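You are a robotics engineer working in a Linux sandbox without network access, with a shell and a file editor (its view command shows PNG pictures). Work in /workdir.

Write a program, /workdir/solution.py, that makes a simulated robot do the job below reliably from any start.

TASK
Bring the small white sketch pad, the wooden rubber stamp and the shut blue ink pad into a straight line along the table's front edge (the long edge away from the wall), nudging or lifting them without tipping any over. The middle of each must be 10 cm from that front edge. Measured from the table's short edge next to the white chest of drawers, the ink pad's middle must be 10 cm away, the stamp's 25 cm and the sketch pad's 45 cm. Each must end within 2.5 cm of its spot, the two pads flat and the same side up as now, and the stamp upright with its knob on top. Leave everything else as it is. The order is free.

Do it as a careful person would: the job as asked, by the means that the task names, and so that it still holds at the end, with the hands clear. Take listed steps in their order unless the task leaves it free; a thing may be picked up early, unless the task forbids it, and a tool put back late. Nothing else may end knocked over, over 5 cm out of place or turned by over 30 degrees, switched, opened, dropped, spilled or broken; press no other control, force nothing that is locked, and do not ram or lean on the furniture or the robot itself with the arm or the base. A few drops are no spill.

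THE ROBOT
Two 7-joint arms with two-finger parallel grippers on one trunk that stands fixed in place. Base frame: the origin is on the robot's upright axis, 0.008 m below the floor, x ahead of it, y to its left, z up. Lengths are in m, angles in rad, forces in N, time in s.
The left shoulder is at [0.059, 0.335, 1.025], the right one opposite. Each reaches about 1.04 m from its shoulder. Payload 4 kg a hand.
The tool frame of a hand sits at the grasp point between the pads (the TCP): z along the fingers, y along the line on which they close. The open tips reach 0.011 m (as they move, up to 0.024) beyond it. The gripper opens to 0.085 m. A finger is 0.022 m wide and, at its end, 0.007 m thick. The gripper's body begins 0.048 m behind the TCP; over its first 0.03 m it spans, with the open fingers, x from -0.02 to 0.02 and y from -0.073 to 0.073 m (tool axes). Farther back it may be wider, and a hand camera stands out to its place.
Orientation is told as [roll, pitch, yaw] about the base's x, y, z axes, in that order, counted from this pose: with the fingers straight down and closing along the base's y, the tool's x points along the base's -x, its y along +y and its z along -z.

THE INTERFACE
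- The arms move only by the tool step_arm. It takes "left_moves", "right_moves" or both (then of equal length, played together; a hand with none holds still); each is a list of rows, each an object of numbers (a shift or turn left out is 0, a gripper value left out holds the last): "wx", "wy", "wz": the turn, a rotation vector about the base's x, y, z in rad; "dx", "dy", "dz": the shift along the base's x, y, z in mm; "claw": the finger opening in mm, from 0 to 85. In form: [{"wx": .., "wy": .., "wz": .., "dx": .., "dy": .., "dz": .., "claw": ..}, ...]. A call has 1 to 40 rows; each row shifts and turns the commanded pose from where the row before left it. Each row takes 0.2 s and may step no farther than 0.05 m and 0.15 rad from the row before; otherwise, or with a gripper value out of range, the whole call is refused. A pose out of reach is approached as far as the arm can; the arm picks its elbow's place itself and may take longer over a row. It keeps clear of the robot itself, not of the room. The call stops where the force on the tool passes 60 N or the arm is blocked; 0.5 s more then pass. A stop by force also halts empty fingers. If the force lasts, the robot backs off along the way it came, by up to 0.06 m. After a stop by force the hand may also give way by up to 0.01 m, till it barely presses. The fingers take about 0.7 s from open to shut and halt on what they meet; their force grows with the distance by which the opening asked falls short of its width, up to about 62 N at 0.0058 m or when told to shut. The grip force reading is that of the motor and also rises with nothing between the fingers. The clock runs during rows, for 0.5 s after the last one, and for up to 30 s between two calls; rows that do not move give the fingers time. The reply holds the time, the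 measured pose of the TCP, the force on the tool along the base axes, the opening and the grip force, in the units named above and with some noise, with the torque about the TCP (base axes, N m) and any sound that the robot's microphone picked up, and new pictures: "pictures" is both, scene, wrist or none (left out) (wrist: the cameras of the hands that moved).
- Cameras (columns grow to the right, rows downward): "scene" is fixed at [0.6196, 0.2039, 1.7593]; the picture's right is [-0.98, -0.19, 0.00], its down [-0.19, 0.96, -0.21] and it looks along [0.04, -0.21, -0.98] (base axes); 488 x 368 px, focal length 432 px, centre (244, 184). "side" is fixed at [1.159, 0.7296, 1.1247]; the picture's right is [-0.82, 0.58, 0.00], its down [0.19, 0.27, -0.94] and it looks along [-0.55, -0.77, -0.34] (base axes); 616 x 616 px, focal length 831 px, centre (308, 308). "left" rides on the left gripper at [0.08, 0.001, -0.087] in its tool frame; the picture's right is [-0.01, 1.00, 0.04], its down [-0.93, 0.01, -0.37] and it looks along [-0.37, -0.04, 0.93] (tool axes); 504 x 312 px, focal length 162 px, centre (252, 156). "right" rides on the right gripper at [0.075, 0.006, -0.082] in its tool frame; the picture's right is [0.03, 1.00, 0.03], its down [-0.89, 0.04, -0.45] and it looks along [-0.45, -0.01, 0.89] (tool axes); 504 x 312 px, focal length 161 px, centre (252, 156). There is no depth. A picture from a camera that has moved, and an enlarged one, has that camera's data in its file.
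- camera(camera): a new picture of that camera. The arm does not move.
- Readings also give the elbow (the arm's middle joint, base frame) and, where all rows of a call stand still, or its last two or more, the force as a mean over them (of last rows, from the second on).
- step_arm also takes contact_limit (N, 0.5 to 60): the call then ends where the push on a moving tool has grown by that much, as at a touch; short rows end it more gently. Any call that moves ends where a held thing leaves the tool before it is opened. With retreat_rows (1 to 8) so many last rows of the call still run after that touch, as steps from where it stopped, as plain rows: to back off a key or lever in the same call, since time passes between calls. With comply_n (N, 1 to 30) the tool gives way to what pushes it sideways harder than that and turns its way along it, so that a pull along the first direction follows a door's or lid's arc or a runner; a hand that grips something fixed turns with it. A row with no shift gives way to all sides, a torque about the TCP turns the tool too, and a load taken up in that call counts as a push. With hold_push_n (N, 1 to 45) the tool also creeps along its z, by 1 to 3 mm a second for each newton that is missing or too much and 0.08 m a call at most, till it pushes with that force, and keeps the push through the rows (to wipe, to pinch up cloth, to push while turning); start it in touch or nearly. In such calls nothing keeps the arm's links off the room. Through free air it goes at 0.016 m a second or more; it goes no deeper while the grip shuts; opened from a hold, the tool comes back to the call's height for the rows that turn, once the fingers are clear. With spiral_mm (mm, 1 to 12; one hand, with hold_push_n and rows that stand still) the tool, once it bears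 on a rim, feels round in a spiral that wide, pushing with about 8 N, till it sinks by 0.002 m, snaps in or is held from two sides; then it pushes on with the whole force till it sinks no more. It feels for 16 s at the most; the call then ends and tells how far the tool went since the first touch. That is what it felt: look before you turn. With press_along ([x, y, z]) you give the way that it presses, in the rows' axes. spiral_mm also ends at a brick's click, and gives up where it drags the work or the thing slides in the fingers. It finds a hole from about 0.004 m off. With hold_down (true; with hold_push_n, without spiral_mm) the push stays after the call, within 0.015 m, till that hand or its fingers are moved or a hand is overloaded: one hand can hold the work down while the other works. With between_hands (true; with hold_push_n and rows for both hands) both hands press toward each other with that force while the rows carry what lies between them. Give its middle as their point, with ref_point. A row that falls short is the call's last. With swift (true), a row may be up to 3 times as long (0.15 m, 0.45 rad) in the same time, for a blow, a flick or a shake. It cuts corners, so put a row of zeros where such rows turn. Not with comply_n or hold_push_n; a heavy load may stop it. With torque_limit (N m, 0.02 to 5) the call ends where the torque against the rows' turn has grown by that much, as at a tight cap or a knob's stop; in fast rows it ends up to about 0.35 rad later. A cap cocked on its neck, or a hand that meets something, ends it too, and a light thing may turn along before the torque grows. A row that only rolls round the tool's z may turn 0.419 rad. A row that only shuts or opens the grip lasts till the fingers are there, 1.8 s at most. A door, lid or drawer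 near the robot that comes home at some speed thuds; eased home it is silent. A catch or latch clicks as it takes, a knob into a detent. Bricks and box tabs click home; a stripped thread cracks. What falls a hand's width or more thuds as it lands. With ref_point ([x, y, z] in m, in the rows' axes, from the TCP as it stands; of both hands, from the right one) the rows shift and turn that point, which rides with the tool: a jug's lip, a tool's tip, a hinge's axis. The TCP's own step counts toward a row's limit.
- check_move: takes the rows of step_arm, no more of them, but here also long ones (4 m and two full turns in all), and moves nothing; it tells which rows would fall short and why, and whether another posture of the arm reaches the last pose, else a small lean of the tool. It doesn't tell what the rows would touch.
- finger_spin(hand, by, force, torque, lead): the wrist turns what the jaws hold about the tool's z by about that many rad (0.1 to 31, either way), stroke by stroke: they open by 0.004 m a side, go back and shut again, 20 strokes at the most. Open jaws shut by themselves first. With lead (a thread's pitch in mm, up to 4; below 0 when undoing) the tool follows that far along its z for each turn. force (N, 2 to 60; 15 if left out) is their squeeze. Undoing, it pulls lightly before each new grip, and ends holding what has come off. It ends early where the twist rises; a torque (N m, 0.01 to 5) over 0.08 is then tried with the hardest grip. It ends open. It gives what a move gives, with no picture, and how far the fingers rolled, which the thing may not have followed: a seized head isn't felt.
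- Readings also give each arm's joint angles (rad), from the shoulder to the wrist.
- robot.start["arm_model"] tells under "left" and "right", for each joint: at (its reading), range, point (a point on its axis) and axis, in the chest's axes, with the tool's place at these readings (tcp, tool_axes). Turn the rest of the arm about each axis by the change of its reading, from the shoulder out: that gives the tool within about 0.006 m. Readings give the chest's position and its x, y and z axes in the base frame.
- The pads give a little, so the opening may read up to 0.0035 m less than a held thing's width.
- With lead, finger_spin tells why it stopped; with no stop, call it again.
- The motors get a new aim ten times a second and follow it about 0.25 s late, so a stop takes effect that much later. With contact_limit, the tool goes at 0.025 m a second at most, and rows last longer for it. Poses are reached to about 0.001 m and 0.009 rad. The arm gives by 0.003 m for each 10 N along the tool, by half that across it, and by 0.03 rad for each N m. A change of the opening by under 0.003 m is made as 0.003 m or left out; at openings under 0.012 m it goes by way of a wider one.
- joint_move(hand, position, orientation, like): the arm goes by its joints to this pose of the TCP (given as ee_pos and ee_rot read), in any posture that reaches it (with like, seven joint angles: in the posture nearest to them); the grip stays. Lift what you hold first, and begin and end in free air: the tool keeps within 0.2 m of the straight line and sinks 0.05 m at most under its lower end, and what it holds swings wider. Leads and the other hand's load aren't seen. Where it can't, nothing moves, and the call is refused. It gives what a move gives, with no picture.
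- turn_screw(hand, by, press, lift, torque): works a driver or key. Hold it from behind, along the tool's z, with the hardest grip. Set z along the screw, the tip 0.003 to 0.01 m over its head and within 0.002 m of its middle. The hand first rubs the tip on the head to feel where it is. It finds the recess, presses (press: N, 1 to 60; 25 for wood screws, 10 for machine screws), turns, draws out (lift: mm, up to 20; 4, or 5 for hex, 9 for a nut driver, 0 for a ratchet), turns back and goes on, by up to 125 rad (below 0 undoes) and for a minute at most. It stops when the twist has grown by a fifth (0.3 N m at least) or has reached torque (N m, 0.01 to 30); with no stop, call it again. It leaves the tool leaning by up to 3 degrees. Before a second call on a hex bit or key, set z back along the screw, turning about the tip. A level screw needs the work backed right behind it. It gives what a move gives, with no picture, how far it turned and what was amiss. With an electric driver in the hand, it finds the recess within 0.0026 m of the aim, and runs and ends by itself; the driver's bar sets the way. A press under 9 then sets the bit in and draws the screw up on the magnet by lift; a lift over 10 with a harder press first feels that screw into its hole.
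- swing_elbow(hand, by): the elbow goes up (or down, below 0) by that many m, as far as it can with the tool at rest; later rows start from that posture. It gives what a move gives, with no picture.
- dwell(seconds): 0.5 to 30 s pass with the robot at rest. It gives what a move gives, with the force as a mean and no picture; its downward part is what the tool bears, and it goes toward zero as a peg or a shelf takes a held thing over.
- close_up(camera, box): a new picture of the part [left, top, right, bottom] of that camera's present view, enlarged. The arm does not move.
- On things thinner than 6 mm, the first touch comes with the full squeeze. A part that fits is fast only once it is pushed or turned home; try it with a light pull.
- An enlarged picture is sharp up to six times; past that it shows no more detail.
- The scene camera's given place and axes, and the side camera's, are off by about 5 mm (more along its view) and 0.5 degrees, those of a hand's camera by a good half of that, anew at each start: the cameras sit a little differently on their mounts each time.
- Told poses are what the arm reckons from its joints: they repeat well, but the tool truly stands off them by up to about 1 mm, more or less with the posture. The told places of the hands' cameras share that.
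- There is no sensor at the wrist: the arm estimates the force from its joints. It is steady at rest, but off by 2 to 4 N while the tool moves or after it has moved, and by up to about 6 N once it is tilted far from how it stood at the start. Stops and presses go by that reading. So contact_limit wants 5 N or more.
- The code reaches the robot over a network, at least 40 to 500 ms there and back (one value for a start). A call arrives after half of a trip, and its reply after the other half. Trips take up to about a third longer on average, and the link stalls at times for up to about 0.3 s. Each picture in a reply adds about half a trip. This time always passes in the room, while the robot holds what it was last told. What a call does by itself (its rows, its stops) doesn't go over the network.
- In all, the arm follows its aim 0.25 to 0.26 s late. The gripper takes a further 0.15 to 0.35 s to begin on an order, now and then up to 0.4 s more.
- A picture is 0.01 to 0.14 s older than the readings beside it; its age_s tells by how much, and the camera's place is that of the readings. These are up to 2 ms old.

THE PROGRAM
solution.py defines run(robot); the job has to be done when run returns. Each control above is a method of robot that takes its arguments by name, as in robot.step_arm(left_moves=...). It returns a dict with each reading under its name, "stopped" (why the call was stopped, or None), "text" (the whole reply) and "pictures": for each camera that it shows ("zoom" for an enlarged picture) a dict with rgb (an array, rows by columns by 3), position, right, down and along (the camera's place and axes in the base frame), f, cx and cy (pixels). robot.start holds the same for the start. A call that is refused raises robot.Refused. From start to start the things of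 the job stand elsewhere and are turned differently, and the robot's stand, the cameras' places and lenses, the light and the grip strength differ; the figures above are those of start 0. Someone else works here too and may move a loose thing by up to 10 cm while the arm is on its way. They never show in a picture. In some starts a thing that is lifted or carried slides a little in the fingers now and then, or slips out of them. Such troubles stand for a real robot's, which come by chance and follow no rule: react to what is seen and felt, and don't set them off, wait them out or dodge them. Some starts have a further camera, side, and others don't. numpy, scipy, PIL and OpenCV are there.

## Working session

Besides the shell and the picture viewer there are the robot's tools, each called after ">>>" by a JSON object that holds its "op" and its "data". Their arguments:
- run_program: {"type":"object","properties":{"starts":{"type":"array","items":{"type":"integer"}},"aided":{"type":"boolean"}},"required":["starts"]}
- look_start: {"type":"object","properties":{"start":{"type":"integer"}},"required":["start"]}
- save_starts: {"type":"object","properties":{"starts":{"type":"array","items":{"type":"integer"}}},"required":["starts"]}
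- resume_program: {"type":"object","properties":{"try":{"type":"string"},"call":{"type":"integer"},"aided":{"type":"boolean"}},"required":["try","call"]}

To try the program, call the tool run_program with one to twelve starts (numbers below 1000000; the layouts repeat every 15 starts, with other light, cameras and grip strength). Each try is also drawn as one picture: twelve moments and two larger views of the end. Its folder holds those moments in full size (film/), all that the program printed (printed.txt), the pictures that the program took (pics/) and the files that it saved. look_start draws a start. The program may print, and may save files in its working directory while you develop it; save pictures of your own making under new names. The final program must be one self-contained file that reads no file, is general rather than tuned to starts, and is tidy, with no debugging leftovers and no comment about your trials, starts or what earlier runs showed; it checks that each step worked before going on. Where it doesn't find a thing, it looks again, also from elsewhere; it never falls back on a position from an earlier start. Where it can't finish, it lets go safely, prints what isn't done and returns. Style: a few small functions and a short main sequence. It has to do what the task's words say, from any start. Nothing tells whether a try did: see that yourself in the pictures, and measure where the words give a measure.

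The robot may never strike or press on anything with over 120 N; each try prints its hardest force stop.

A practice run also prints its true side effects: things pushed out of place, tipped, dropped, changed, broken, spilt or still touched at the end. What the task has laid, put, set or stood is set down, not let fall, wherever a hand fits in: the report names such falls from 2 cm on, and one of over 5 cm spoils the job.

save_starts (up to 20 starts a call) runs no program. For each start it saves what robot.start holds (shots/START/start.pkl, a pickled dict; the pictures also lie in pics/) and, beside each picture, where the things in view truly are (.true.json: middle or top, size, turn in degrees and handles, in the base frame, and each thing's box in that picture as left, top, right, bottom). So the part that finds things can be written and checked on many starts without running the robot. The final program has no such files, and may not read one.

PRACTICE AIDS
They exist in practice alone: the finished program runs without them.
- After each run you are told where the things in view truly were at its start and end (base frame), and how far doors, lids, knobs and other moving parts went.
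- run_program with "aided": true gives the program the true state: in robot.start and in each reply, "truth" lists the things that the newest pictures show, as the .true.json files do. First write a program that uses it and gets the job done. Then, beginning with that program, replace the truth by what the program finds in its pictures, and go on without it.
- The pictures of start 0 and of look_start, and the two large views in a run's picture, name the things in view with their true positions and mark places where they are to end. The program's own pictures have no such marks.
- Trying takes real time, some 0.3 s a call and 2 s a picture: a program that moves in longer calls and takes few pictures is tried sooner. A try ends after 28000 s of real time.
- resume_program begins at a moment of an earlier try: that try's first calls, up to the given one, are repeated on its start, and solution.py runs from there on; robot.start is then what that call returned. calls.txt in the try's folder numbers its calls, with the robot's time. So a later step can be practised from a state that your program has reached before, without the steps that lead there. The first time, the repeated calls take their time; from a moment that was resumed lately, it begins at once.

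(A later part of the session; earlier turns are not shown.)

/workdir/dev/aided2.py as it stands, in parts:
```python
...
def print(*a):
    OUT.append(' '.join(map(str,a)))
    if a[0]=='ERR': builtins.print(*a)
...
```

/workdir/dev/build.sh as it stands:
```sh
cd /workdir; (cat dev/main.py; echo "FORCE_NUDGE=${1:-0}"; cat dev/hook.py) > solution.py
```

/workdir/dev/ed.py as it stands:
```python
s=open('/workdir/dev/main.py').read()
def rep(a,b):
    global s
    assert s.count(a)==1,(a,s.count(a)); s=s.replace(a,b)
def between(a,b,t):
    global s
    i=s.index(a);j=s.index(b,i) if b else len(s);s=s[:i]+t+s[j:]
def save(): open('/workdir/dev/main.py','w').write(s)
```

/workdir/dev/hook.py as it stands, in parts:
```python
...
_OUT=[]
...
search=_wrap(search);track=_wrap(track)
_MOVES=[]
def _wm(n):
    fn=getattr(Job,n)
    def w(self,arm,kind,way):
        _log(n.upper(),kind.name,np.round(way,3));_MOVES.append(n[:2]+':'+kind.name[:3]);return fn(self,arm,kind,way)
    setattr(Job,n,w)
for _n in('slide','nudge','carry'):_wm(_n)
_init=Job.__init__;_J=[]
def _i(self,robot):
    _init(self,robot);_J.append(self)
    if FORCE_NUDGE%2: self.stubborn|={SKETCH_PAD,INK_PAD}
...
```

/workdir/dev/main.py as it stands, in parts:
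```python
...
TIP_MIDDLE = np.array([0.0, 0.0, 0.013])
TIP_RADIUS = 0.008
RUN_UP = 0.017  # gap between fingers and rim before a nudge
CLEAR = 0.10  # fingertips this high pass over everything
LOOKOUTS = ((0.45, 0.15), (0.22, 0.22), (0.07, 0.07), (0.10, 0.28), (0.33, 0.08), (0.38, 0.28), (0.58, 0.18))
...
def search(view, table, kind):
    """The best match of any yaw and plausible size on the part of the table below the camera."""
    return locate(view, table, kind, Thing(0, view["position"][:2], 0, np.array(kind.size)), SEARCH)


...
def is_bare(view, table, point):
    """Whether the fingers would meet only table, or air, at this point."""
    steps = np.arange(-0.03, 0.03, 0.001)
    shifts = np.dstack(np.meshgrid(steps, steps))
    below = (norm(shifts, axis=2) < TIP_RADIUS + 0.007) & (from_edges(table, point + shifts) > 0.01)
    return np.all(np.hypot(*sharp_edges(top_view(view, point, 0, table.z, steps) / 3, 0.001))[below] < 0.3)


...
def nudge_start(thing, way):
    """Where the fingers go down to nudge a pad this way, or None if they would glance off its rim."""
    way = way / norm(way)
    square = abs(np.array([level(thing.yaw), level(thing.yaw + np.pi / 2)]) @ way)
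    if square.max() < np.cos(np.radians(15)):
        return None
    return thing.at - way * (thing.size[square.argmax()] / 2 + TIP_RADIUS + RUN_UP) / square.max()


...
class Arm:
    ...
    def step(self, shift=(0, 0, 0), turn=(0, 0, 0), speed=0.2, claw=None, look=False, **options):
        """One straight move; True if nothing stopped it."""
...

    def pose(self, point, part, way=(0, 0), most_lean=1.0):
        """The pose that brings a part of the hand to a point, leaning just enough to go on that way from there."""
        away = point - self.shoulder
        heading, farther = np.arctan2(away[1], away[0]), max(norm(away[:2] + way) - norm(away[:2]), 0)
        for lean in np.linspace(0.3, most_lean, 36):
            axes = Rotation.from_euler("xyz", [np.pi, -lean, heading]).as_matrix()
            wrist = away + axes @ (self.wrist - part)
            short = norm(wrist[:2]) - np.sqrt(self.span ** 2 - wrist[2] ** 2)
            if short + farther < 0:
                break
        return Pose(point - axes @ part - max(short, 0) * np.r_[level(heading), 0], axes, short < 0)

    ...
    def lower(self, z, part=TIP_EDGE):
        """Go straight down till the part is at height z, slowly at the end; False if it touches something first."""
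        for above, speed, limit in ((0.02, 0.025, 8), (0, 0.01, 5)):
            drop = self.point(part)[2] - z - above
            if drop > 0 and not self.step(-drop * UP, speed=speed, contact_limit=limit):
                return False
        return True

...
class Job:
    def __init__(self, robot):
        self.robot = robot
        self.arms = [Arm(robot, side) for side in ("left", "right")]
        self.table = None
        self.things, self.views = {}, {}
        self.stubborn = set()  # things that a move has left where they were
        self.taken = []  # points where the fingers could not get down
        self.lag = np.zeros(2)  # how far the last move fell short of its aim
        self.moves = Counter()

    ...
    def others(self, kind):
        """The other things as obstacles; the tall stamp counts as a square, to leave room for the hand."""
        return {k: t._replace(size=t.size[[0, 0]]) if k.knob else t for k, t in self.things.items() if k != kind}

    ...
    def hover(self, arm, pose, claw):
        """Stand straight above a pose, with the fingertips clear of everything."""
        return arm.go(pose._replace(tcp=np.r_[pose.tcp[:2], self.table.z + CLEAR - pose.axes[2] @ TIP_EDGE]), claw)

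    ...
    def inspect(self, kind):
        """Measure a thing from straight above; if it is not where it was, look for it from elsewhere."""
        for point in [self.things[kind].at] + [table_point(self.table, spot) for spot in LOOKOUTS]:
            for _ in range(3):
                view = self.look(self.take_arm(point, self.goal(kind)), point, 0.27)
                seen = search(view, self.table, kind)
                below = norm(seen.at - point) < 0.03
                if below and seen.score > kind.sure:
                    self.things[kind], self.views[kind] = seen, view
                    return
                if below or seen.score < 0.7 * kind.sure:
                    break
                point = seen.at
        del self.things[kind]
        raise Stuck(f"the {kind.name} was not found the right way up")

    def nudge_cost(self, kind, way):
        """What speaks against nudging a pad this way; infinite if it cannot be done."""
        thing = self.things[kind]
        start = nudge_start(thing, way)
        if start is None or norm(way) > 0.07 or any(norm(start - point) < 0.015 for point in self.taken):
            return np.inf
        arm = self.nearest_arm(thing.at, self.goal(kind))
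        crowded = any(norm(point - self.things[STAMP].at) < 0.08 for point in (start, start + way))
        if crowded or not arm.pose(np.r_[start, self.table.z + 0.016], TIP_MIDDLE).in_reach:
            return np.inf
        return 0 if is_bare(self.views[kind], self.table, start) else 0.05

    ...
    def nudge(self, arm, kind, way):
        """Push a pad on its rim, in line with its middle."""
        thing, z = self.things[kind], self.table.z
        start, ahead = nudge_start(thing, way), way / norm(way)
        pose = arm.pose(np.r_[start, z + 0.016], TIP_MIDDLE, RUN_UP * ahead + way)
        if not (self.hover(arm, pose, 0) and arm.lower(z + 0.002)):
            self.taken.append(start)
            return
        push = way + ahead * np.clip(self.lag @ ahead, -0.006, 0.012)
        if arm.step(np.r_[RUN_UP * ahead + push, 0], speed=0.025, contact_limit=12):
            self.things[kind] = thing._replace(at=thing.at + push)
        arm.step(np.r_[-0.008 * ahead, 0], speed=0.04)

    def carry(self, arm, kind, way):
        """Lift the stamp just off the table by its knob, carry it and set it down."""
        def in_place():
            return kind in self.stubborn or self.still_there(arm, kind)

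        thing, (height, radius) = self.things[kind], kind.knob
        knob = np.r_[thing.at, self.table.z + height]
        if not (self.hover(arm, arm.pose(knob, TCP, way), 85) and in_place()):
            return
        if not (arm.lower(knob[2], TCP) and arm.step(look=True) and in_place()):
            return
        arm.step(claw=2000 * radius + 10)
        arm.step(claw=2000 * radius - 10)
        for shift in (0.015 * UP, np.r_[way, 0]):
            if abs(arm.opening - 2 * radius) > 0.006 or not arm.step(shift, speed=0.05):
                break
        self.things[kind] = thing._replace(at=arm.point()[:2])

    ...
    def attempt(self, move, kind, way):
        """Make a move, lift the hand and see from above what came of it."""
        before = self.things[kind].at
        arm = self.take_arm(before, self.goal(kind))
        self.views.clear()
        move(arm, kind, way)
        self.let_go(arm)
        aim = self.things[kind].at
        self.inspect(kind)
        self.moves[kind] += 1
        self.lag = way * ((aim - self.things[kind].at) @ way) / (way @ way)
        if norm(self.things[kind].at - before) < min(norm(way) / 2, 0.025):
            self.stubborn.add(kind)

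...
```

```bash
cd /workdir && cat > dev/nud.py <<'EOF'
import glob,re,sys,numpy as np,collections
R=collections.defaultdict(list)
num=lambda s:np.array([float(x) for x in s.split()])
for d in sorted(sum((glob.glob(p) for p in sys.argv[1:]),[])):
    try:L=open(d+'/out.txt').read().split('\n')
    except: continue
    for i,l in enumerate(L):
        if not l.startswith('NUDGE'):continue
        way=num(re.search(r'\[(.*)\]',l)[1]);a=way/np.linalg.norm(way)
        j=next(k for k in range(i,len(L)) if 'search' in L[k])
        if j-i<8: print(d,'aborted',L[j-3][:130]);continue
        m=re.search(r' (\w) \[.*?\] tip \[(.*?)\] lean ([\d.]+)',L[i+4]);tip=num(m[2]);lean=float(m[3])
        if 'stopped' in L[i+4]: print(d,L[i+4][:130])
        r=tip[:2]-[0.059,0.335 if m[1]=='l' else -0.335];r/=np.linalg.norm(r)
        mid=tip[:2]-r*0.011*(np.sin(lean)-np.cos(lean))
        m=re.search(r'at \[(.*?)\] yaw (\S+) size \[(.*?)\]',L[j]);at=num(m[1]);y=np.radians(float(m[2]));sz=num(m[3])/1000
        ax=np.array([[np.cos(y),np.sin(y)],[-np.sin(y),np.cos(y)]]);k=abs(ax@a).argmax();n=ax[k]*np.sign(ax[k]@a)
        c=n@r
        R[l.split()[1],'in' if c<-0.7 else 'out' if c>0.7 else 'side',round(lean*3)/3].append(1000*((at-mid)@n-sz[k]/2))
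for k in sorted(R):print(k[:2],f"lean {k[2]:.2f}",len(R[k]),f"{np.mean(R[k]):.1f} +- {np.std(R[k]):.1f}")
EOF
python3 dev/nud.py 'runs/00[6-9]*' 'runs/01[0-2]*'; for s in 81 85 82; do echo == $s; awk '/FAKE set/{f=1} f{print}' runs/012_start$s/out.txt | grep -E "NUDGE|search|array\(\[0" | awk '/search/{p=$0} /NUDGE i/{print substr(p,10,60), substr($0,14)} /array/{print}' | cut -c1-170; grep search runs/012_start$s/out.txt | tail -3; done
```

```text
runs/007_start15 aborted    t=92.1 l [142 -58 -41] tip [0.9814 0.0616 0.8696] lean 0.86 F [1.4, 0.3, -1.8] w 0.0 
runs/007_start15 aborted    t=97.6 l [120 -59 -39] tip [0.9804 0.0607 0.8689] lean 0.86 F [0.2, -0.1, -1.1] w 0.0 
runs/007_start15 aborted    t=103.2 l [120 -59 -38] tip [0.9813 0.0607 0.8698] lean 0.86 F [1.7, -0.4, -0.3] w 0.0 
runs/007_start15 aborted    t=109.5 l [120 -59 -38] tip [0.9812 0.0616 0.8694] lean 0.86 F [2.7, 0.3, -1.0] w 0.0 
runs/007_start15 aborted    t=115.5 l [120 -58 -36] tip [0.9811 0.0605 0.8705] lean 0.86 F [1.7, -0.2, -1.2] w 0.0 
runs/007_start15 aborted    t=120.9 l [120 -59 -37] tip [0.9814 0.061  0.8706] lean 0.85 F [1.9, 0.7, -0.2] w 0.0 
runs/007_start15 aborted    t=126.4 l [120 -59 -37] tip [0.9817 0.0612 0.8705] lean 0.86 F [1.4, -0.1, 0.3] w 0.0 
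runs/007_start15 aborted    t=132.6 l [119 -59 -37] tip [0.981  0.0618 0.871 ] lean 0.86 F [1.4, 1.3, -0.7] w 0.0 
runs/007_start15 aborted    t=138.1 l [120 -58 -37] tip [0.9806 0.0617 0.8706] lean 0.86 F [1.7, 0.3, -0.7] w 0.0 
runs/007_start15 aborted    t=144.2 l [120 -59 -37] tip [0.9817 0.0611 0.8694] lean 0.86 F [2.2, 0.2, -1.1] w 0.0 
runs/007_start15 aborted    t=149.5 l [120 -59 -37] tip [0.9813 0.062  0.8703] lean 0.86 F [1.9, 0.3, -1.6] w 0.0 
runs/007_start15 aborted    t=155.0 l [120 -59 -37] tip [0.9811 0.0609 0.8706] lean 0.86 F [2.5, 0.6, -1.2] w 0.0 
runs/007_start15 aborted    t=160.5 l [121 -59 -38] tip [0.982  0.0611 0.8697] lean 0.86 F [2.2, 0.6, -0.8] w 0.0 
runs/007_start15 aborted    t=166.1 l [119 -58 -37] tip [0.9799 0.0621 0.8712] lean 0.84 F [2.0, -0.3, -1.1] w 0.0 
runs/007_start15 aborted    t=171.7 l [120 -58 -37] tip [0.9795 0.0624 0.87  ] lean 0.84 F [1.6, 0.7, -2.0] w 0.0 
runs/007_start15 aborted    t=177.1 l [121 -59 -37] tip [0.9816 0.0608 0.8698] lean 0.86 F [2.1, 0.5, -0.2] w 0.0 
runs/007_start15 aborted    t=182.6 l [120 -59 -38] tip [0.9804 0.0618 0.8696] lean 0.86 F [2.4, 1.0, -2.7] w 0.0 
runs/007_start15 aborted    t=188.2 l [119 -59 -38] tip [0.981  0.0605 0.8698] lean 0.86 F [2.4, 0.8, -0.9] w 0.0 
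runs/007_start15 aborted    t=194.1 l [121 -60 -37] tip [0.9814 0.061  0.8703] lean 0.86 F [2.0, 1.1, -1.7] w 0.0 
runs/007_start15 aborted    t=199.5 l [120 -58 -37] tip [0.9813 0.0613 0.8712] lean 0.84 F [2.0, -0.2, -1.0] w 0.0 
runs/007_start15 aborted    t=205.8 l [120 -59 -37] tip [0.9814 0.0606 0.8689] lean 0.86 F [0.9, 0.3, -2.0] w 0.0 
runs/007_start15 aborted    t=211.3 l [121 -58 -38] tip [0.9814 0.0613 0.87  ] lean 0.86 F [2.4, 0.3, -1.8] w 0.0 
runs/007_start15 aborted    t=217.6 l [119 -58 -37] tip [0.9816 0.0621 0.8708] lean 0.86 F [1.9, 0.5, -1.9] w 0.0 
runs/007_start15 aborted    t=223.2 l [120 -59 -38] tip [0.9812 0.0613 0.87  ] lean 0.86 F [1.7, -0.6, -2.5] w 0.0 
runs/007_start15 aborted    t=228.8 l [121 -59 -37] tip [0.982  0.061  0.8694] lean 0.86 F [3.1, -0.2, -2.1] w 0.0 
runs/007_start15 aborted    t=234.8 l [118 -59 -37] tip [0.9804 0.0615 0.87  ] lean 0.86 F [1.9, -0.4, -1.2] w 0.0 
runs/007_start15 aborted    t=240.8 l [119 -58 -38] tip [0.9796 0.062  0.8702] lean 0.84 F [1.6, 1.4, -0.3] w 0.0 
runs/007_start15 aborted    t=246.3 l [120 -59 -38] tip [0.9813 0.0611 0.8692] lean 0.86 F [3.3, 0.7, -2.1] w 0.0 
runs/007_start15 aborted    t=251.7 l [119 -59 -38] tip [0.9799 0.0626 0.8696] lean 0.83 F [1.9, 0.7, -1.8] w 0.0 
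runs/007_start15 aborted    t=257.2 l [121 -58 -38] tip [0.9819 0.0618 0.8701] lean 0.86 F [1.0, -0.2, -2.3] w 0.0 
runs/007_start15 aborted    t=263.1 l [120 -58 -37] tip [0.9805 0.0623 0.8703] lean 0.84 F [1.9, -0.6, -1.1] w 0.0 
runs/007_start15 aborted    t=268.6 l [120 -59 -37] tip [0.9805 0.0609 0.8702] lean 0.86 F [1.5, 0.1, -1.6] w 0.0 
runs/007_start15 aborted    t=274.1 l [120 -59 -37] tip [0.9809 0.0608 0.8698] lean 0.86 F [1.1, -0.1, -0.9] w 0.0 
runs/007_start15 aborted    t=279.6 l [120 -59 -37] tip [0.9807 0.062  0.8699] lean 0.84 F [2.5, 0.5, -2.6] w 0.0 
runs/007_start15 aborted    t=285.1 l [120 -58 -36] tip [0.9804 0.0619 0.8716] lean 0.84 F [2.3, -0.8, -3.0] w 0.0 
runs/007_start15 aborted    t=291.1 l [119 -59 -37] tip [0.98   0.0607 0.8702] lean 0.84 F [2.3, 0.2, -0.5] w 0.0 
runs/007_start15 aborted    t=296.7 l [122 -60 -38] tip [0.9817 0.0607 0.8696] lean 0.86 F [1.4, 0.7, -1.0] w 0.0 
runs/007_start21 aborted    t=45.1 l [153  10 -44] tip [0.9944 0.3306 0.8658] lean 0.75 F [-2.3, -0.1, 3.0] w 0.0 
runs/007_start21 aborted    t=50.6 l [152  10 -45] tip [0.9926 0.3298 0.866 ] lean 0.73 F [-1.3, 1.0, 2.0] w 0.0 
runs/007_start21 aborted    t=55.9 l [153  10 -44] tip [0.9927 0.3307 0.866 ] lean 0.74 F [-2.2, 1.4, 2.8] w 0.0 
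runs/007_start21 aborted    t=61.7 l [152  10 -44] tip [0.9932 0.3309 0.8654] lean 0.74 F [-1.5, 0.9, 2.1] w 0.0 
runs/007_start21 aborted    t=67.0 l [153  10 -44] tip [0.993  0.3316 0.8656] lean 0.74 F [-2.2, 1.1, 3.1] w 0.0 
runs/007_start21 aborted    t=72.8 l [152  10 -45] tip [0.9922 0.3309 0.8662] lean 0.74 F [-1.3, 1.1, 1.5] w 0.0 
runs/007_start21 aborted    t=78.2 l [152  10 -45] tip [0.9933 0.3304 0.8649] lean 0.74 F [-0.4, 0.1, 1.0] w 0.0 
runs/007_start21 aborted    t=83.9 l [153  11 -44] tip [0.9928 0.3314 0.8661] lean 0.74 F [-1.1, 0.7, 2.6] w 0.0 
runs/007_start21 aborted    t=89.2 l [152  11 -44] tip [0.9933 0.3312 0.8664] lean 0.74 F [-0.6, 1.3, 1.7] w 0.0 
runs/007_start21 aborted    t=94.5 l [152  11 -44] tip [0.9925 0.3313 0.8658] lean 0.74 F [-2.0, 1.5, 2.0] w 0.0 
runs/007_start21 aborted    t=99.8 l [153  10 -45] tip [0.9927 0.3309 0.8651] lean 0.74 F [-1.3, 0.8, 2.7] w 0.0 
runs/007_start21 aborted    t=105.2 l [152  11 -45] tip [0.9928 0.3315 0.8658] lean 0.74 F [-2.3, 1.8, 2.6] w 0.0 
runs/007_start21 aborted    t=110.5 l [152  11 -44] tip [0.9921 0.3314 0.8654] lean 0.74 F [-1.7, 0.8, 1.8] w 0.0 
runs/007_start21 aborted    t=115.8 l [152  11 -45] tip [0.992  0.3311 0.8646] lean 0.74 F [-2.0, 0.1, 2.5] w 0.0 
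runs/007_start21 aborted    t=121.0 l [152  10 -45] tip [0.9927 0.3297 0.8645] lean 0.73 F [-1.8, 2.6, 1.3] w 0.0 
runs/007_start21 aborted    t=126.4 l [153   9 -46] tip [0.9923 0.3291 0.8652] lean 0.74 F [-2.0, 1.1, 2.0] w 0.0 
runs/007_start21 aborted    t=131.6 l [153  11 -44] tip [0.9935 0.3309 0.8671] lean 0.74 F [-2.3, 0.3, 2.0] w 0.0 
runs/007_start21 aborted    t=137.0 l [152  10 -45] tip [0.9929 0.3312 0.8646] lean 0.73 F [-2.0, 1.1, 2.4] w 0.0 
runs/007_start21 aborted    t=142.2 l [153  10 -45] tip [0.9917 0.3307 0.8652] lean 0.73 F [-1.3, 0.6, 1.8] w 0.0 
runs/007_start21 aborted    t=147.6 l [152  11 -44] tip [0.9928 0.3306 0.8651] lean 0.74 F [-0.9, 1.3, 2.7] w 0.0 
runs/007_start21 aborted    t=153.1 l [152  10 -46] tip [0.9929 0.331  0.8653] lean 0.74 F [-2.1, 2.2, 2.0] w 0.0 
runs/007_start21 aborted    t=158.3 l [152  10 -45] tip [0.9927 0.3305 0.8648] lean 0.74 F [-0.1, 1.7, 3.4] w 0.0 
runs/007_start21 aborted    t=163.9 l [152  10 -45] tip [0.9929 0.331  0.8662] lean 0.74 F [-1.7, 0.8, 1.7] w 0.0 
runs/007_start21 aborted    t=169.2 l [152  10 -45] tip [0.9927 0.3309 0.8648] lean 0.74 F [-0.7, 1.5, 2.6] w 0.0 
runs/007_start21 aborted    t=174.4 l [152  10 -45] tip [0.9931 0.3301 0.8652] lean 0.74 F [-2.4, 0.9, 1.5] w 0.0 
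runs/007_start21 aborted    t=179.8 l [153  10 -45] tip [0.9924 0.3305 0.8656] lean 0.74 F [-1.4, 0.0, 3.2] w 0.0 
runs/007_start21 aborted    t=185.0 l [152  10 -46] tip [0.9924 0.3313 0.8648] lean 0.74 F [-0.2, 0.1, 2.7] w 0.0 
runs/007_start21 aborted    t=190.2 l [153  11 -44] tip [0.9927 0.3312 0.8658] lean 0.75 F [-1.5, 1.5, 2.2] w 0.0 
runs/007_start21 aborted    t=195.5 l [152   9 -44] tip [0.9932 0.3305 0.8664] lean 0.73 F [-1.1, -0.4, 2.9] w 0.0 
runs/007_start21 aborted    t=201.2 l [151  11 -44] tip [0.9922 0.3312 0.8655] lean 0.74 F [-1.5, 0.1, 2.8] w 0.0 
runs/007_start21 aborted    t=207.0 l [153  10 -44] tip [0.9931 0.3309 0.8662] lean 0.74 F [-2.1, 1.0, 2.8] w 0.0 
runs/007_start21 aborted    t=212.4 l [152  10 -45] tip [0.9927 0.3312 0.866 ] lean 0.74 F [-1.9, 0.2, 2.0] w 0.0 
runs/007_start21 aborted    t=217.7 l [151   9 -43] tip [0.9921 0.3303 0.8658] lean 0.74 F [-1.5, 0.0, 3.2] w 0.0 
runs/007_start21 aborted    t=222.9 l [152  10 -45] tip [0.9928 0.3309 0.8654] lean 0.74 F [-1.4, -0.3, 3.0] w 0.0 
runs/007_start21 aborted    t=228.2 l [152  11 -45] tip [0.9921 0.3315 0.8661] lean 0.74 F [-1.9, 1.4, 1.9] w 0.0 
runs/007_start21 aborted    t=233.5 l [153  10 -45] tip [0.9933 0.3302 0.8653] lean 0.74 F [-1.3, 1.5, 0.9] w 0.0 
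runs/007_start21 aborted    t=238.8 l [152  10 -44] tip [0.993  0.3311 0.8658] lean 0.74 F [-1.9, 0.9, 2.5] w 0.0 
runs/007_start21 aborted    t=244.6 l [153  10 -44] tip [0.9927 0.3301 0.8661] lean 0.74 F [-1.2, 0.5, 1.9] w 0.0 
runs/007_start21 aborted    t=249.9 l [151  10 -44] tip [0.9923 0.3304 0.8651] lean 0.74 F [-1.3, 1.0, 2.2] w 0.0 
runs/007_start25 aborted    t=49.5 l [148   8 -39] tip [0.9684 0.2601 0.8383] lean 0.66 F [1.2, -0.3, -1.4] w 0.0 
runs/007_start25 aborted    t=54.7 l [147   6 -39] tip [0.9676 0.2609 0.8384] lean 0.66 F [1.1, -0.2, -1.4] w 0.0 
runs/007_start25 aborted    t=77.5 l [159  -2 -39] tip [0.9395 0.2092 0.8376] lean 0.58 F [1.6, 0.3, -1.1] w 0.0 
runs/007_start25 aborted    t=83.0 l [149  -1 -39] tip [0.9388 0.2081 0.8385] lean 0.58 F [0.6, 0.2, -2.1] w 0.0 
runs/007_start25 aborted    t=88.2 l [147   1 -38] tip [0.9398 0.2092 0.838 ] lean 0.59 F [0.4, -0.2, -1.2] w 0.0 
runs/007_start25 aborted    t=93.6 l [147   1 -39] tip [0.9385 0.2083 0.8373] lean 0.57 F [1.2, -0.2, -2.0] w 0.0 
runs/007_start25 aborted    t=98.9 l [147   0 -39] tip [0.9391 0.2084 0.8382] lean 0.58 F [0.7, -0.2, -1.8] w 0.0 
runs/007_start25 aborted    t=104.0 l [147   0 -39] tip [0.9395 0.2083 0.8387] lean 0.59 F [0.7, -0.7, 0.1] w 0.0 
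runs/007_start25 aborted    t=109.9 l [149   0 -39] tip [0.9401 0.2079 0.836 ] lean 0.58 F [0.8, -0.3, -0.6] w 0.0 
runs/007_start25 aborted    t=115.8 l [147   0 -40] tip [0.9387 0.2091 0.8379] lean 0.58 F [1.9, 0.6, -2.1] w 0.0 
runs/007_start25 aborted    t=120.9 l [148   1 -39] tip [0.9393 0.2089 0.8385] lean 0.58 F [0.5, 0.4, -2.2] w 0.0 
runs/007_start25 aborted    t=126.0 l [148   1 -39] tip [0.9391 0.209  0.8376] lean 0.57 F [0.3, -0.1, -0.9] w 0.0 
runs/007_start25 aborted    t=131.2 l [148   1 -39] tip [0.9398 0.209  0.8384] lean 0.58 F [0.4, -0.2, -1.8] w 0.0 
runs/007_start25 aborted    t=136.4 l [148   0 -38] tip [0.9395 0.2082 0.838 ] lean 0.58 F [1.2, 0.0, -1.7] w 0.0 
runs/007_start25 aborted    t=141.6 l [147   0 -39] tip [0.9399 0.2081 0.8376] lean 0.58 F [1.0, 0.9, -1.1] w 0.0 
runs/007_start25 aborted    t=147.3 l [148   0 -39] tip [0.9393 0.2088 0.8379] lean 0.58 F [0.4, 0.4, -0.9] w 0.0 
runs/007_start25 aborted    t=152.5 l [147   0 -39] tip [0.939  0.2089 0.838 ] lean 0.58 F [0.4, -0.9, -1.3] w 0.0 
runs/007_start25 aborted    t=157.6 l [148   0 -39] tip [0.9394 0.2084 0.8381] lean 0.58 F [0.9, -0.3, -0.8] w 0.0 
runs/007_start25 aborted    t=162.8 l [148   1 -39] tip [0.9404 0.2087 0.8377] lean 0.58 F [1.0, 0.0, -2.2] w 0.0 
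runs/007_start25 aborted    t=167.9 l [148   0 -39] tip [0.9394 0.2083 0.8372] lean 0.58 F [0.5, -0.1, -1.7] w 0.0 
runs/007_start25 aborted    t=173.5 l [148   1 -40] tip [0.939  0.2094 0.8383] lean 0.58 F [0.6, -0.4, -2.6] w 0.0 
runs/007_start25 aborted    t=179.3 l [147  -1 -39] tip [0.9392 0.208  0.8375] lean 0.58 F [0.8, -0.1, -1.6] w 0.0 
runs/007_start25 aborted    t=184.4 l [149   1 -39] tip [0.9398 0.2084 0.8384] lean 0.58 F [-0.7, -0.4, -1.3] w 0.0 
runs/007_start25 aborted    t=190.0 l [148   0 -38] tip [0.9392 0.2081 0.8386] lean 0.59 F [0.1, 0.0, -1.3] w 0.0 
runs/007_start25 aborted    t=195.7 l [147   1 -39] tip [0.9389 0.2086 0.8388] lean 0.58 F [1.5, -0.4, -1.6] w 0.0 
runs/007_start25 aborted    t=219.2 l [152   3 -39] tip [0.8795 0.2217 0.8375] lean 0.38 F [1.0, 0.0, -1.6] w 0.0 
runs/007_start25 aborted    t=225.2 l [150   4 -39] tip [0.8794 0.222  0.8373] lean 0.38 F [0.7, 0.0, -0.6] w 0.0 
runs/007_start25 aborted    t=230.6 l [150   3 -39] tip [0.8801 0.2205 0.8375] lean 0.38 F [-0.5, -0.4, -0.6] w 0.0 
runs/007_start25 aborted    t=236.1 l [150   3 -39] tip [0.8809 0.2218 0.8384] lean 0.37 F [1.2, 0.6, -1.2] w 0.0 
runs/007_start25 aborted    t=241.6 l [150   3 -39] tip [0.8803 0.2211 0.8383] lean 0.38 F [1.1, 0.2, -1.2] w 0.0 
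runs/007_start25 aborted    t=247.2 l [151   4 -39] tip [0.8802 0.2219 0.8376] lean 0.38 F [0.5, -0.6, 0.3] w 0.0 
runs/007_start25 aborted    t=252.6 l [150   4 -39] tip [0.8798 0.2212 0.837 ] lean 0.38 F [0.6, 0.3, -0.9] w 0.0 
runs/007_start25 aborted    t=258.6 l [150   3 -39] tip [0.8799 0.2217 0.8383] lean 0.38 F [0.2, 0.6, -1.6] w 0.0 
runs/007_start25 aborted    t=264.3 l [149   3 -39] tip [0.8803 0.2217 0.8375] lean 0.38 F [0.2, -0.2, -0.2] w 0.0 
runs/007_start25 aborted    t=270.0 l [150   3 -39] tip [0.8801 0.2213 0.8386] lean 0.38 F [0.6, -0.5, -0.7] w 0.0 
runs/007_start25 aborted    t=275.6 l [150   4 -38] tip [0.8803 0.2224 0.839 ] lean 0.38 F [0.4, 0.9, -1.7] w 0.0 
runs/007_start25 aborted    t=281.4 l [151   4 -37] tip [0.8802 0.2215 0.8391] lean 0.37 F [0.8, -0.4, -0.3] w 0.0 
runs/007_start28 aborted    t=52.4 l [130 -82 -41] tip [0.9082 0.0268 0.8586] lean 0.62 F [-0.4, -0.4, -2.4] w 0.0 
runs/007_start28 aborted    t=57.6 l [129 -81 -41] tip [0.9078 0.0273 0.8583] lean 0.61 F [-0.1, -1.6, -2.6] w 0.0 
runs/007_start28 aborted    t=63.4 l [129 -81 -42] tip [0.9078 0.0271 0.8587] lean 0.62 F [-0.8, 1.4, -2.4] w 0.0 
runs/007_start28 aborted    t=68.8 l [129 -82 -41] tip [0.9078 0.0275 0.8589] lean 0.62 F [0.3, -0.9, -2.9] w 0.0 
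runs/007_start28 aborted    t=74.2 l [130 -81 -41] tip [0.9075 0.0278 0.8578] lean 0.62 F [-1.5, 0.1, -1.6] w 0.0 
runs/007_start28 aborted    t=79.3 l [130 -82 -42] tip [0.9075 0.0274 0.858 ] lean 0.62 F [-2.0, -0.5, -4.0] w 0.0 
runs/007_start28 aborted    t=84.6 l [129 -81 -42] tip [0.9075 0.0277 0.8586] lean 0.62 F [-1.3, 0.3, -2.7] w 0.0 
runs/007_start28 aborted    t=89.8 l [129 -83 -42] tip [0.9079 0.0266 0.8583] lean 0.62 F [-1.5, 1.2, -2.2] w 0.0 
runs/007_start28 aborted    t=95.0 l [130 -82 -41] tip [0.9078 0.027  0.8591] lean 0.62 F [-0.5, -1.7, -3.2] w 0.0 
runs/007_start28 aborted    t=100.5 l [130 -81 -41] tip [0.9079 0.0271 0.8577] lean 0.62 F [1.4, -0.2, -1.0] w 0.0 
runs/007_start28 aborted    t=105.7 l [129 -81 -42] tip [0.9079 0.028  0.8579] lean 0.62 F [-1.1, -0.2, -2.2] w 0.0 
runs/007_start28 aborted    t=128.4 l [139 -81 -42] tip [0.9117 0.0849 0.8589] lean 0.58 F [-0.3, -0.6, -2.2] w 0.0 
runs/007_start28 aborted    t=133.8 l [133 -73 -41] tip [0.9109 0.0838 0.8583] lean 0.58 F [-1.8, -1.0, -2.5] w 0.0 
runs/007_start28 aborted    t=139.0 l [132 -72 -41] tip [0.91   0.0846 0.8586] lean 0.58 F [0.0, 0.4, -2.6] w 0.0 
runs/007_start28 aborted    t=144.4 l [133 -72 -41] tip [0.9103 0.0844 0.8578] lean 0.56 F [-1.4, -0.1, -3.2] w 0.0 
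runs/007_start28 aborted    t=149.9 l [133 -72 -42] tip [0.911  0.0845 0.8591] lean 0.59 F [-0.7, -0.2, -2.5] w 0.0 
runs/007_start28 aborted    t=155.1 l [131 -73 -40] tip [0.91   0.0832 0.8589] lean 0.58 F [-0.8, 0.2, -2.3] w 0.0 
runs/007_start28 aborted    t=160.4 l [133 -71 -41] tip [0.9097 0.0857 0.8574] lean 0.56 F [-0.4, 0.1, -2.5] w 0.0 
runs/007_start28 aborted    t=165.7 l [132 -72 -42] tip [0.9102 0.0848 0.8581] lean 0.59 F [-1.2, -0.6, -2.6] w 0.0 
runs/007_start28 aborted    t=171.4 l [132 -70 -42] tip [0.9104 0.0863 0.8585] lean 0.58 F [-0.3, 0.7, -1.8] w 0.0 
runs/007_start28 aborted    t=176.7 l [133 -73 -41] tip [0.9107 0.0845 0.8581] lean 0.57 F [-1.6, 0.0, -1.1] w 0.0 
runs/007_start28 aborted    t=181.9 l [133 -72 -41] tip [0.9111 0.0839 0.8588] lean 0.57 F [0.3, -1.4, -1.5] w 0.0 
runs/007_start28 aborted    t=187.1 l [133 -72 -42] tip [0.9109 0.0844 0.858 ] lean 0.57 F [-2.1, -1.4, -2.1] w 0.0 
runs/007_start28 aborted    t=192.4 l [133 -71 -41] tip [0.9102 0.086  0.8578] lean 0.58 F [-1.1, -1.1, -2.4] w 0.0 
runs/007_start28 aborted    t=197.6 l [132 -72 -42] tip [0.9104 0.0842 0.858 ] lean 0.57 F [0.4, -1.0, -2.4] w 0.0 
runs/007_start28 aborted    t=202.9 l [133 -71 -42] tip [0.9105 0.0848 0.8583] lean 0.56 F [-2.1, -0.4, 0.7] w 0.0 
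runs/007_start28 aborted    t=208.7 l [134 -73 -41] tip [0.9107 0.085  0.859 ] lean 0.57 F [-1.7, -1.2, -2.3] w 0.0 
runs/007_start28 aborted    t=213.9 l [132 -72 -41] tip [0.911  0.0848 0.86  ] lean 0.58 F [-0.8, -0.3, -2.7] w 0.0 
runs/007_start28 aborted    t=219.2 l [134 -73 -40] tip [0.9112 0.0839 0.8584] lean 0.58 F [0.5, 1.0, -2.0] w 0.0 
runs/007_start28 aborted    t=225.0 l [133 -71 -41] tip [0.9097 0.0855 0.8574] lean 0.56 F [-0.3, -0.2, -0.5] w 0.0 
runs/007_start28 aborted    t=230.3 l [133 -73 -41] tip [0.9109 0.0849 0.8591] lean 0.58 F [-2.0, 0.6, -1.8] w 0.0 
runs/007_start28 aborted    t=235.6 l [132 -72 -41] tip [0.9106 0.0845 0.8579] lean 0.58 F [-1.2, -0.6, -2.1] w 0.0 
runs/007_start28 aborted    t=240.8 l [133 -70 -41] tip [0.9106 0.0864 0.8591] lean 0.58 F [-0.3, -0.9, -1.0] w 0.0 
runs/007_start28 aborted    t=246.2 l [133 -72 -40] tip [0.9106 0.0856 0.8585] lean 0.58 F [-0.9, -1.7, -1.4] w 0.0 
runs/007_start28 aborted    t=252.0 l [133 -72 -41] tip [0.9108 0.0849 0.8585] lean 0.58 F [-2.3, -0.5, -0.7] w 0.0 
runs/007_start28 aborted    t=257.5 l [133 -72 -41] tip [0.9109 0.0839 0.8586] lean 0.58 F [0.1, -0.8, -2.9] w 0.0 
runs/007_start28 aborted    t=262.5 l [133 -72 -41] tip [0.9109 0.086  0.8578] lean 0.58 F [-3.2, -0.6, -2.5] w 0.0 
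runs/007_start28 aborted    t=267.6 l [132 -71 -42] tip [0.911  0.0844 0.8582] lean 0.58 F [-1.3, -0.1, -1.3] w 0.0 
runs/007_start29 aborted    t=100.0 l [121 -68 -42] tip [0.9644 0.0032 0.8412] lean 0.88 F [0.7, -0.9, -0.7] w 0.0 
runs/007_start29 aborted    t=106.2 l [106 -66 -41] tip [0.9659 0.0028 0.8411] lean 0.88 F [-1.1, -1.0, -1.6] w 0.0 
runs/007_start29 aborted    t=112.4 l [105 -65 -41] tip [0.9647 0.0043 0.8407] lean 0.88 F [-0.1, -0.2, -1.1] w 0.0 
runs/007_start29 aborted    t=118.6 l [107 -65 -41] tip [0.9656 0.0029 0.8401] lean 0.88 F [-0.1, 0.2, -0.6] w 0.0 
runs/007_start29 aborted    t=124.9 l [105 -66 -41] tip [0.9645 0.0031 0.8412] lean 0.88 F [0.8, 0.0, -0.5] w 0.0 
runs/007_start29 aborted    t=131.1 l [106 -65 -41] tip [0.9657 0.0035 0.8405] lean 0.88 F [0.1, 0.1, -0.1] w 0.0 
runs/007_start29 aborted    t=137.1 l [105 -67 -41] tip [0.9651 0.0028 0.8407] lean 0.87 F [-0.3, -1.1, -1.7] w 0.0 
runs/007_start29 aborted    t=143.1 l [106 -66 -42] tip [0.9657 0.0029 0.8404] lean 0.87 F [0.1, 0.2, -1.0] w 0.0 
runs/007_start29 aborted    t=149.2 l [105 -64 -40] tip [0.9642 0.0044 0.8415] lean 0.88 F [-0.6, -0.1, -0.7] w 0.0 
runs/007_start29 aborted    t=155.6 l [106 -67 -41] tip [0.9657 0.0023 0.8414] lean 0.88 F [0.1, 0.4, -0.9] w 0.0 
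runs/007_start29 aborted    t=161.7 l [107 -65 -41] tip [0.9657 0.0037 0.8404] lean 0.87 F [-0.6, 0.5, -1.6] w 0.0 
runs/007_start29 aborted    t=167.6 l [106 -64 -41] tip [0.9649 0.0039 0.8404] lean 0.87 F [0.4, 0.2, -1.6] w 0.0 
runs/007_start29 aborted    t=173.7 l [107 -66 -41] tip [0.9661 0.0029 0.8408] lean 0.88 F [-0.3, -0.1, -1.2] w 0.0 
runs/007_start29 aborted    t=179.6 l [105 -64 -40] tip [0.9652 0.0035 0.8421] lean 0.88 F [-0.4, 0.0, -0.6] w 0.0 
runs/007_start29 aborted    t=185.5 l [106 -67 -41] tip [0.9661 0.0032 0.8397] lean 0.88 F [0.0, 0.4, -1.5] w 0.0 
runs/007_start29 aborted    t=192.3 l [107 -65 -41] tip [0.9666 0.0035 0.8409] lean 0.88 F [0.6, -1.2, -1.6] w 0.0 
runs/007_start29 aborted    t=198.4 l [104 -66 -41] tip [0.9643 0.0036 0.841 ] lean 0.88 F [-0.3, -0.3, -2.1] w 0.0 
runs/007_start29 aborted    t=204.4 l [107 -67 -41] tip [0.9657 0.0022 0.8407] lean 0.88 F [0.0, 0.1, 0.5] w 0.0 
runs/007_start29 aborted    t=210.4 l [105 -65 -40] tip [0.9646 0.0033 0.8417] lean 0.88 F [0.1, -0.4, -0.6] w 0.0 
runs/007_start29 aborted    t=216.4 l [107 -65 -41] tip [0.9658 0.0037 0.8404] lean 0.87 F [-0.1, -0.7, -0.8] w 0.0 
runs/007_start29 aborted    t=222.4 l [106 -65 -42] tip [0.9656 0.0035 0.84  ] lean 0.88 F [-0.3, -0.2, -1.5] w 0.0 
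runs/007_start29 aborted    t=228.9 l [105 -65 -41] tip [0.9643 0.0034 0.8408] lean 0.88 F [-0.6, -1.0, -0.5] w 0.0 
runs/007_start29 aborted    t=235.4 l [106 -64 -41] tip [0.965  0.0046 0.8413] lean 0.88 F [0.3, -0.5, -1.9] w 0.0 
runs/007_start29 aborted    t=241.5 l [106 -66 -41] tip [0.9654 0.003  0.8404] lean 0.88 F [-0.3, -0.6, 0.0] w 0.0 
runs/007_start29 aborted    t=248.1 l [107 -65 -41] tip [0.9661 0.0037 0.8407] lean 0.88 F [-0.1, 0.3, -1.2] w 0.0 
runs/007_start29 aborted    t=254.1 l [105 -65 -41] tip [0.9655 0.0033 0.8405] lean 0.88 F [0.4, -0.2, -0.5] w 0.0 
runs/007_start29 aborted    t=260.2 l [106 -66 -41] tip [0.9657 0.0035 0.8404] lean 0.88 F [-0.1, 0.0, -0.2] w 0.0 
runs/007_start29 aborted    t=266.4 l [108 -65 -40] tip [0.9666 0.0036 0.8415] lean 0.88 F [0.4, -0.1, -0.8] w 0.0 
runs/007_start29 aborted    t=272.6 l [105 -65 -42] tip [0.9664 0.0031 0.8413] lean 0.88 F [-0.2, -0.6, -0.5] w 0.0 
runs/007_start29 aborted    t=278.7 l [106 -66 -40] tip [0.9654 0.003  0.8405] lean 0.88 F [0.6, -0.8, -0.7] w 0.0 
runs/007_start29 aborted    t=284.8 l [106 -65 -41] tip [0.9658 0.0042 0.841 ] lean 0.88 F [-0.7, -0.7, -0.6] w 0.0 
runs/007_start29 aborted    t=290.9 l [106 -66 -42] tip [0.9656 0.0036 0.8402] lean 0.88 F [0.7, -0.2, -0.6] w 0.0 
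runs/007_start29 aborted    t=297.4 l [105 -65 -41] tip [0.9653 0.0027 0.8412] lean 0.88 F [0.5, -0.4, -1.0] w 0.0 
runs/007_start29 aborted    t=303.3 l [108 -66 -41] tip [0.967  0.0029 0.8397] lean 0.88 F [-0.1, 1.1, -0.6] w 0.0 
runs/007_start29 aborted    t=309.4 l [106 -65 -42] tip [0.9654 0.0032 0.8398] lean 0.88 F [0.0, 0.1, -0.5] w 0.0 
runs/007_start29 aborted    t=315.4 l [106 -66 -42] tip [0.9658 0.0025 0.8406] lean 0.88 F [-0.2, -0.8, -1.4] w 0.0 
runs/007_start29 aborted    t=321.4 l [107 -66 -41] tip [0.9661 0.0025 0.84  ] lean 0.88 F [-0.2, 1.0, -1.4] w 0.0 
runs/011_start64    t=199.8 l [62 -4  0] tip [0.5807 0.0972 0.7495] lean 0.30 F [0.4, 2.1, 0.0] w 0.0 stopped in row 9 (left hand): the force on th
runs/011_start72 aborted    t=215.4 l [  0   0 -20] tip [ 0.6809 -0.0152  0.7634] lean 0.30 F [-1.7, 0.8, 1.0] w 0.0 stopped in row 4 (left hand): the forc
runs/011_start72 aborted    t=227.8 l [  0   0 -22] tip [ 0.6966 -0.0172  0.7653] lean 0.31 F [0.8, -1.4, 1.9] w 0.0 stopped in row 3 (left hand): the forc
('ink', 'in') lean 0.33 39 12.7 +- 12.2
('ink', 'out') lean 0.33 6 15.3 +- 2.8
('ink', 'side') lean 0.33 20 19.5 +- 18.9
('sketch', 'in') lean 0.33 20 12.1 +- 15.8
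('sketch', 'in') lean 0.67 28 8.2 +- 14.4
('sketch', 'in') lean 1.00 7 3.3 +- 3.3
('sketch', 'out') lean 0.33 7 10.4 +- 2.8
('sketch', 'side') lean 0.33 31 15.1 +- 23.4
('sketch', 'side') lean 0.67 72 6.3 +- 14.8
('sketch', 'side') lean 1.00 11 10.0 +- 21.0
== 81
 ink pad sc 0.65 at [ 0.548 -0.046] yaw 82 size [114.  77.]  [-0.003  0.045]
 ink pad sc 0.69 at [0.547 0.009] yaw 85 size [114.  75.]  [-0.004 -0.015]
 ink pad sc 0.67 at [ 0.541 -0.015] yaw 82 size [114.  75.]  [-0.015  0.005]
 ink pad sc 0.66 at [ 0.519 -0.011] yaw 82 size [114.  77.]  [0.008 0.   ]
 ink pad sc 0.69 at [ 0.537 -0.011] yaw 84 size [114.  77.]  [-0.008  0.002]
 ink pad sc 0.65 at [ 0.52  -0.008] yaw 84 size [114.  77.]  [0.008 0.001]
 ink pad sc 0.68 at [ 0.538 -0.009] yaw 84 size [114.  75.]  [-0.008  0.002]
       [ 0.78042785, -0.62524585]]), z=np.float64(0.7649431006677376)) [array([0.747, 0.271]), array([ 0.528, -0.002]), array([0.622, 0.115])]
   search rubber stamp sc 0.36 at [0.62 0.11] yaw 24 size [62. 30.]
   search ink pad sc 0.68 at [ 0.52  -0.006] yaw 84 size [114.  77.]
   search sketch pad sc 0.74 at [0.751 0.268] yaw -8 size [150. 107.]
== 85
 ink pad sc 0.68 at [ 0.537 -0.031] yaw 77 size [106.  72.]  [-0.018 -0.041]
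 ink pad sc 0.64 at [ 0.518 -0.077] yaw 74 size [106.  72.]  [-0.04   0.021]
 ink pad sc 0.65 at [ 0.467 -0.06 ] yaw 76 size [106.  72.]  [ 0.016 -0.001]
 ink pad sc 0.68 at [ 0.492 -0.064] yaw 78 size [106.  72.]  [-0.007  0.003]
 ink pad sc 0.66 at [ 0.474 -0.058] yaw 78 size [106.  72.]  [ 0.008 -0.002]
       [ 0.7296363 , -0.68383541]]), z=np.float64(0.7385281326579899)) [array([0.725, 0.198]), array([ 0.485, -0.057]), array([0.588, 0.052])]
   search rubber stamp sc 0.37 at [0.589 0.053] yaw 16 size [59. 29.]
   search ink pad sc 0.67 at [ 0.493 -0.062] yaw 78 size [106.  72.]
   search sketch pad sc 0.76 at [0.719 0.202] yaw -13 size [146. 104.]
== 82
 ink pad sc 0.68 at [ 0.614 -0.15 ] yaw 80 size [102.  77.]  [-0.056  0.022]
 ink pad sc 0.58 at [ 0.548 -0.131] yaw 79 size [102.  77.]  [0.011 0.047]
       [ 0.76518604, -0.64380923]]), z=np.float64(0.7508212478438471)) [array([0.784, 0.184]), array([ 0.559, -0.084]), array([0.656, 0.031])]
   search rubber stamp sc 0.34 at [0.656 0.028] yaw 21 size [62. 30.]
   search ink pad sc 0.69 at [ 0.561 -0.077] yaw 77 size [102.  77.]
   search sketch pad sc 0.72 at [0.787 0.197] yaw -8 size [152. 109.]
```

```bash
cd /workdir && sed -i 's/{np.mean(R\[k\]):.1f} +- {np.std(R\[k\]):.1f}/{np.round(np.percentile(R[k],[15,50,85]),1)}/' dev/nud.py && python3 dev/nud.py 'runs/00[89]*' 'runs/01[0-2]*' | grep -v runs; grep -B6 -A5 "t=199.8" runs/011_start64/out.txt | cut -c1-120; grep -A1 TABLE runs/011_start64/out.txt; grep -B4 -A3 "t=215.4" runs/011_start72/out.txt | cut -c1-120; grep "search rub" runs/011_start72/out.txt | tail -5
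```

```text
('ink', 'in') lean 0.33 37 [ 6.8 10.  13.2]
('ink', 'out') lean 0.33 6 [12.3 14.9 18.8]
('ink', 'side') lean 0.33 18 [11.2 13.7 15.1]
('sketch', 'in') lean 0.33 18 [4.6 8.3 9.8]
('sketch', 'in') lean 0.67 27 [4.  5.4 7.7]
('sketch', 'in') lean 1.00 7 [1.3 4.3 5.6]
('sketch', 'out') lean 0.33 7 [ 8.3  8.9 13.4]
('sketch', 'side') lean 0.33 27 [4.7 6.5 8.4]
('sketch', 'side') lean 0.67 69 [0.3 3.7 7.4]
('sketch', 'side') lean 1.00 10 [-0.3  4.1  7.1]
   t=187.0 l [-63   8  47] tip [0.6038 0.118  0.8887] lean 0.30 F [0.8, 2.3, 1.3] w 0.0852 
   search sketch pad sc 0.75 at [0.655 0.09 ] yaw -15 size [147. 106.]
NUDGE sketch pad [ 0.045 -0.003]
   t=190.4 l [-55 -18 -42] tip [0.5485 0.0991 0.846 ] lean 0.30 F [1.8, 1.1, -0.9] w 0.0 
   t=194.4 l [  0   0 -78] tip [0.5484 0.0992 0.7685] lean 0.30 F [1.3, 2.4, 1.8] w 0.0 
   t=197.3 l [  0   0 -20] tip [0.5483 0.0998 0.7491] lean 0.30 F [1.3, 0.6, 0.6] w 0.0 
   t=199.8 l [62 -4  0] tip [0.5807 0.0972 0.7495] lean 0.30 F [0.4, 2.1, 0.0] w 0.0 stopped in row 9 (left hand): the f
   t=200.8 l [-8  1  0] tip [0.5725 0.0981 0.7497] lean 0.30 F [1.3, 2.9, -1.1] w 0.0 
   t=202.6 l [ 0  0 97] tip [0.5728 0.098  0.8467] lean 0.30 F [1.1, 1.0, 0.8] w 0.0 
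   t=204.1 l [30 20 42] tip [0.6023 0.1181 0.8876] lean 0.30 F [-0.6, 1.8, 0.6] w 0.0852 
   search sketch pad sc 0.76 at [0.679 0.09 ] yaw -15 size [147. 106.]
NUDGE sketch pad [ 0.043 -0.012]
TABLE Table(corner=array([ 0.34025388, -0.06376674]), axes=array([[ 0.67685119,  0.73611987],
       [ 0.73611987, -0.67685119]]), z=np.float64(0.746514467744678)) [array([0.718, 0.2  ]), array([ 0.482, -0.058]), array([0.583, 0.053])]
   search sketch pad sc 0.78 at [0.71  0.059] yaw -5 size [152. 109.]
NUDGE sketch pad [0.017 0.058]
   t=209.5 l [ 23 -97 -38] tip [ 0.6811 -0.0151  0.8411] lean 0.30 F [-0.2, 1.2, 1.0] w 0.0 
   t=213.7 l [  0   0 -77] tip [ 0.6806 -0.0145  0.7644] lean 0.30 F [-0.9, 0.0, 0.8] w 0.0 
   t=215.4 l [  0   0 -20] tip [ 0.6809 -0.0152  0.7634] lean 0.30 F [-1.7, 0.8, 1.0] w 0.0 stopped in row 4 (left hand)
   t=217.1 l [ 0  0 79] tip [ 0.6807 -0.0142  0.8422] lean 0.30 F [0.4, 1.0, 0.9] w 0.0 
   t=218.9 l [-22  97  37] tip [0.6591 0.082  0.8797] lean 0.30 F [-0.1, 0.4, 1.5] w 0.0848 
   search sketch pad sc 0.78 at [0.71  0.059] yaw -5 size [152. 109.]
   search rubber stamp sc 0.35 at [ 0.747 -0.094] yaw 16 size [62. 30.]
   search rubber stamp sc 0.33 at [ 0.681 -0.053] yaw 16 size [61. 30.]
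   search rubber stamp sc 0.27 at [ 0.681 -0.054] yaw 9 size [64. 32.]
   search rubber stamp sc 0.34 at [ 0.683 -0.055] yaw 16 size [62. 30.]
   search rubber stamp sc 0.33 at [ 0.655 -0.008] yaw 16 size [61. 30.]
```

```bash
cd /workdir/dev && python3 - <<'EOF'
from ed import *
rep("""TIP_RADIUS = 0.008
RUN_UP = 0.017  # gap between fingers and rim before a nudge
""","""RUN_UP = 0.025  # from the fingers' middle to a pad's rim before a nudge
TAPER = 0.75  # the fingers meet a rim this many times its height ahead of their middle
""")
rep("< TIP_RADIUS + 0.007)","< 0.015)")
rep("/ 2 + TIP_RADIUS + RUN_UP)","/ 2 + RUN_UP)")
rep("way=(0, 0), most_lean=1.0):","way=(0, 0), least_lean=0.3, most_lean=1.2):")
rep("np.linspace(0.3, most_lean, 36)","np.linspace(least_lean, most_lean, 46)")
rep("axes, short < 0)","axes, short < 0.008)")
rep("        self.lag = np.zeros(2)  # how far the last move fell short of its aim\n","")
rep("        aim = self.things[kind].at\n","")
rep("        self.lag = way * ((aim - self.things[kind].at) @ way) / (way @ way)\n","")
between("        pose = arm.pose(np.r_[start, z + 0.016], TIP_MIDDLE, RUN_UP","    def carry",'''        push = way + (RUN_UP - TAPER * kind.top) * ahead
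        pose = arm.pose(np.r_[start, z + 0.016], TIP_MIDDLE, push, least_lean=0.15)
        if not (self.hover(arm, pose, 0) and arm.lower(z + 0.002)):
            self.taken.append(start)
            return
        if arm.step(np.r_[push, 0], speed=0.025, contact_limit=12):
            self.things[kind] = thing._replace(at=thing.at + way)
        arm.step(np.r_[-0.008 * ahead, 0], speed=0.04)

''')
rep("""                    self.things[kind], self.views[kind] = seen, view
                    return
""","""                    self.things[kind], self.views[kind] = seen, view
                    return self.notice(view, self.others(kind))
""")
rep("    def nudge_cost(",'''    def notice(self, view, kinds):
        """Take note of those things that the picture plainly shows in a new place."""
        for kind in kinds:
            seen = search(view, self.table, kind)
            if seen.score > 1.3 * kind.sure and norm(seen.at - self.things[kind].at) > 0.02:
                self.things[kind] = seen
                self.views.pop(kind, None)

    def nudge_cost(''')
save()
s=open('hook.py').read()
s=s.replace("_MOVES=[]\n","""_MOVES=[]
_nt=Job.notice
def _nt2(self,view,kinds):
    n=len(_OUT);old=dict(self.things);_nt(self,view,kinds)
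    for i,k in zip(range(n,len(_OUT)),kinds):
        at=np.array([float(x) for x in _OUT[i].split('[')[1].split(']')[0].split()])
        _OUT[i]=_OUT[i].replace('search','notice')+f' off {1000*norm(at-old[k].at):.0f}'
        if self.things[k] is not old[k]:_MOVES.append('noticed:'+k.name[:3])
Job.notice=_nt2
""",1)
open('hook.py','w').write(s)
EOF
cd .. && sh dev/build.sh 1 && python3 -c "import solution" && awk 'length>120' dev/main.py
```

```text
(no output)
```

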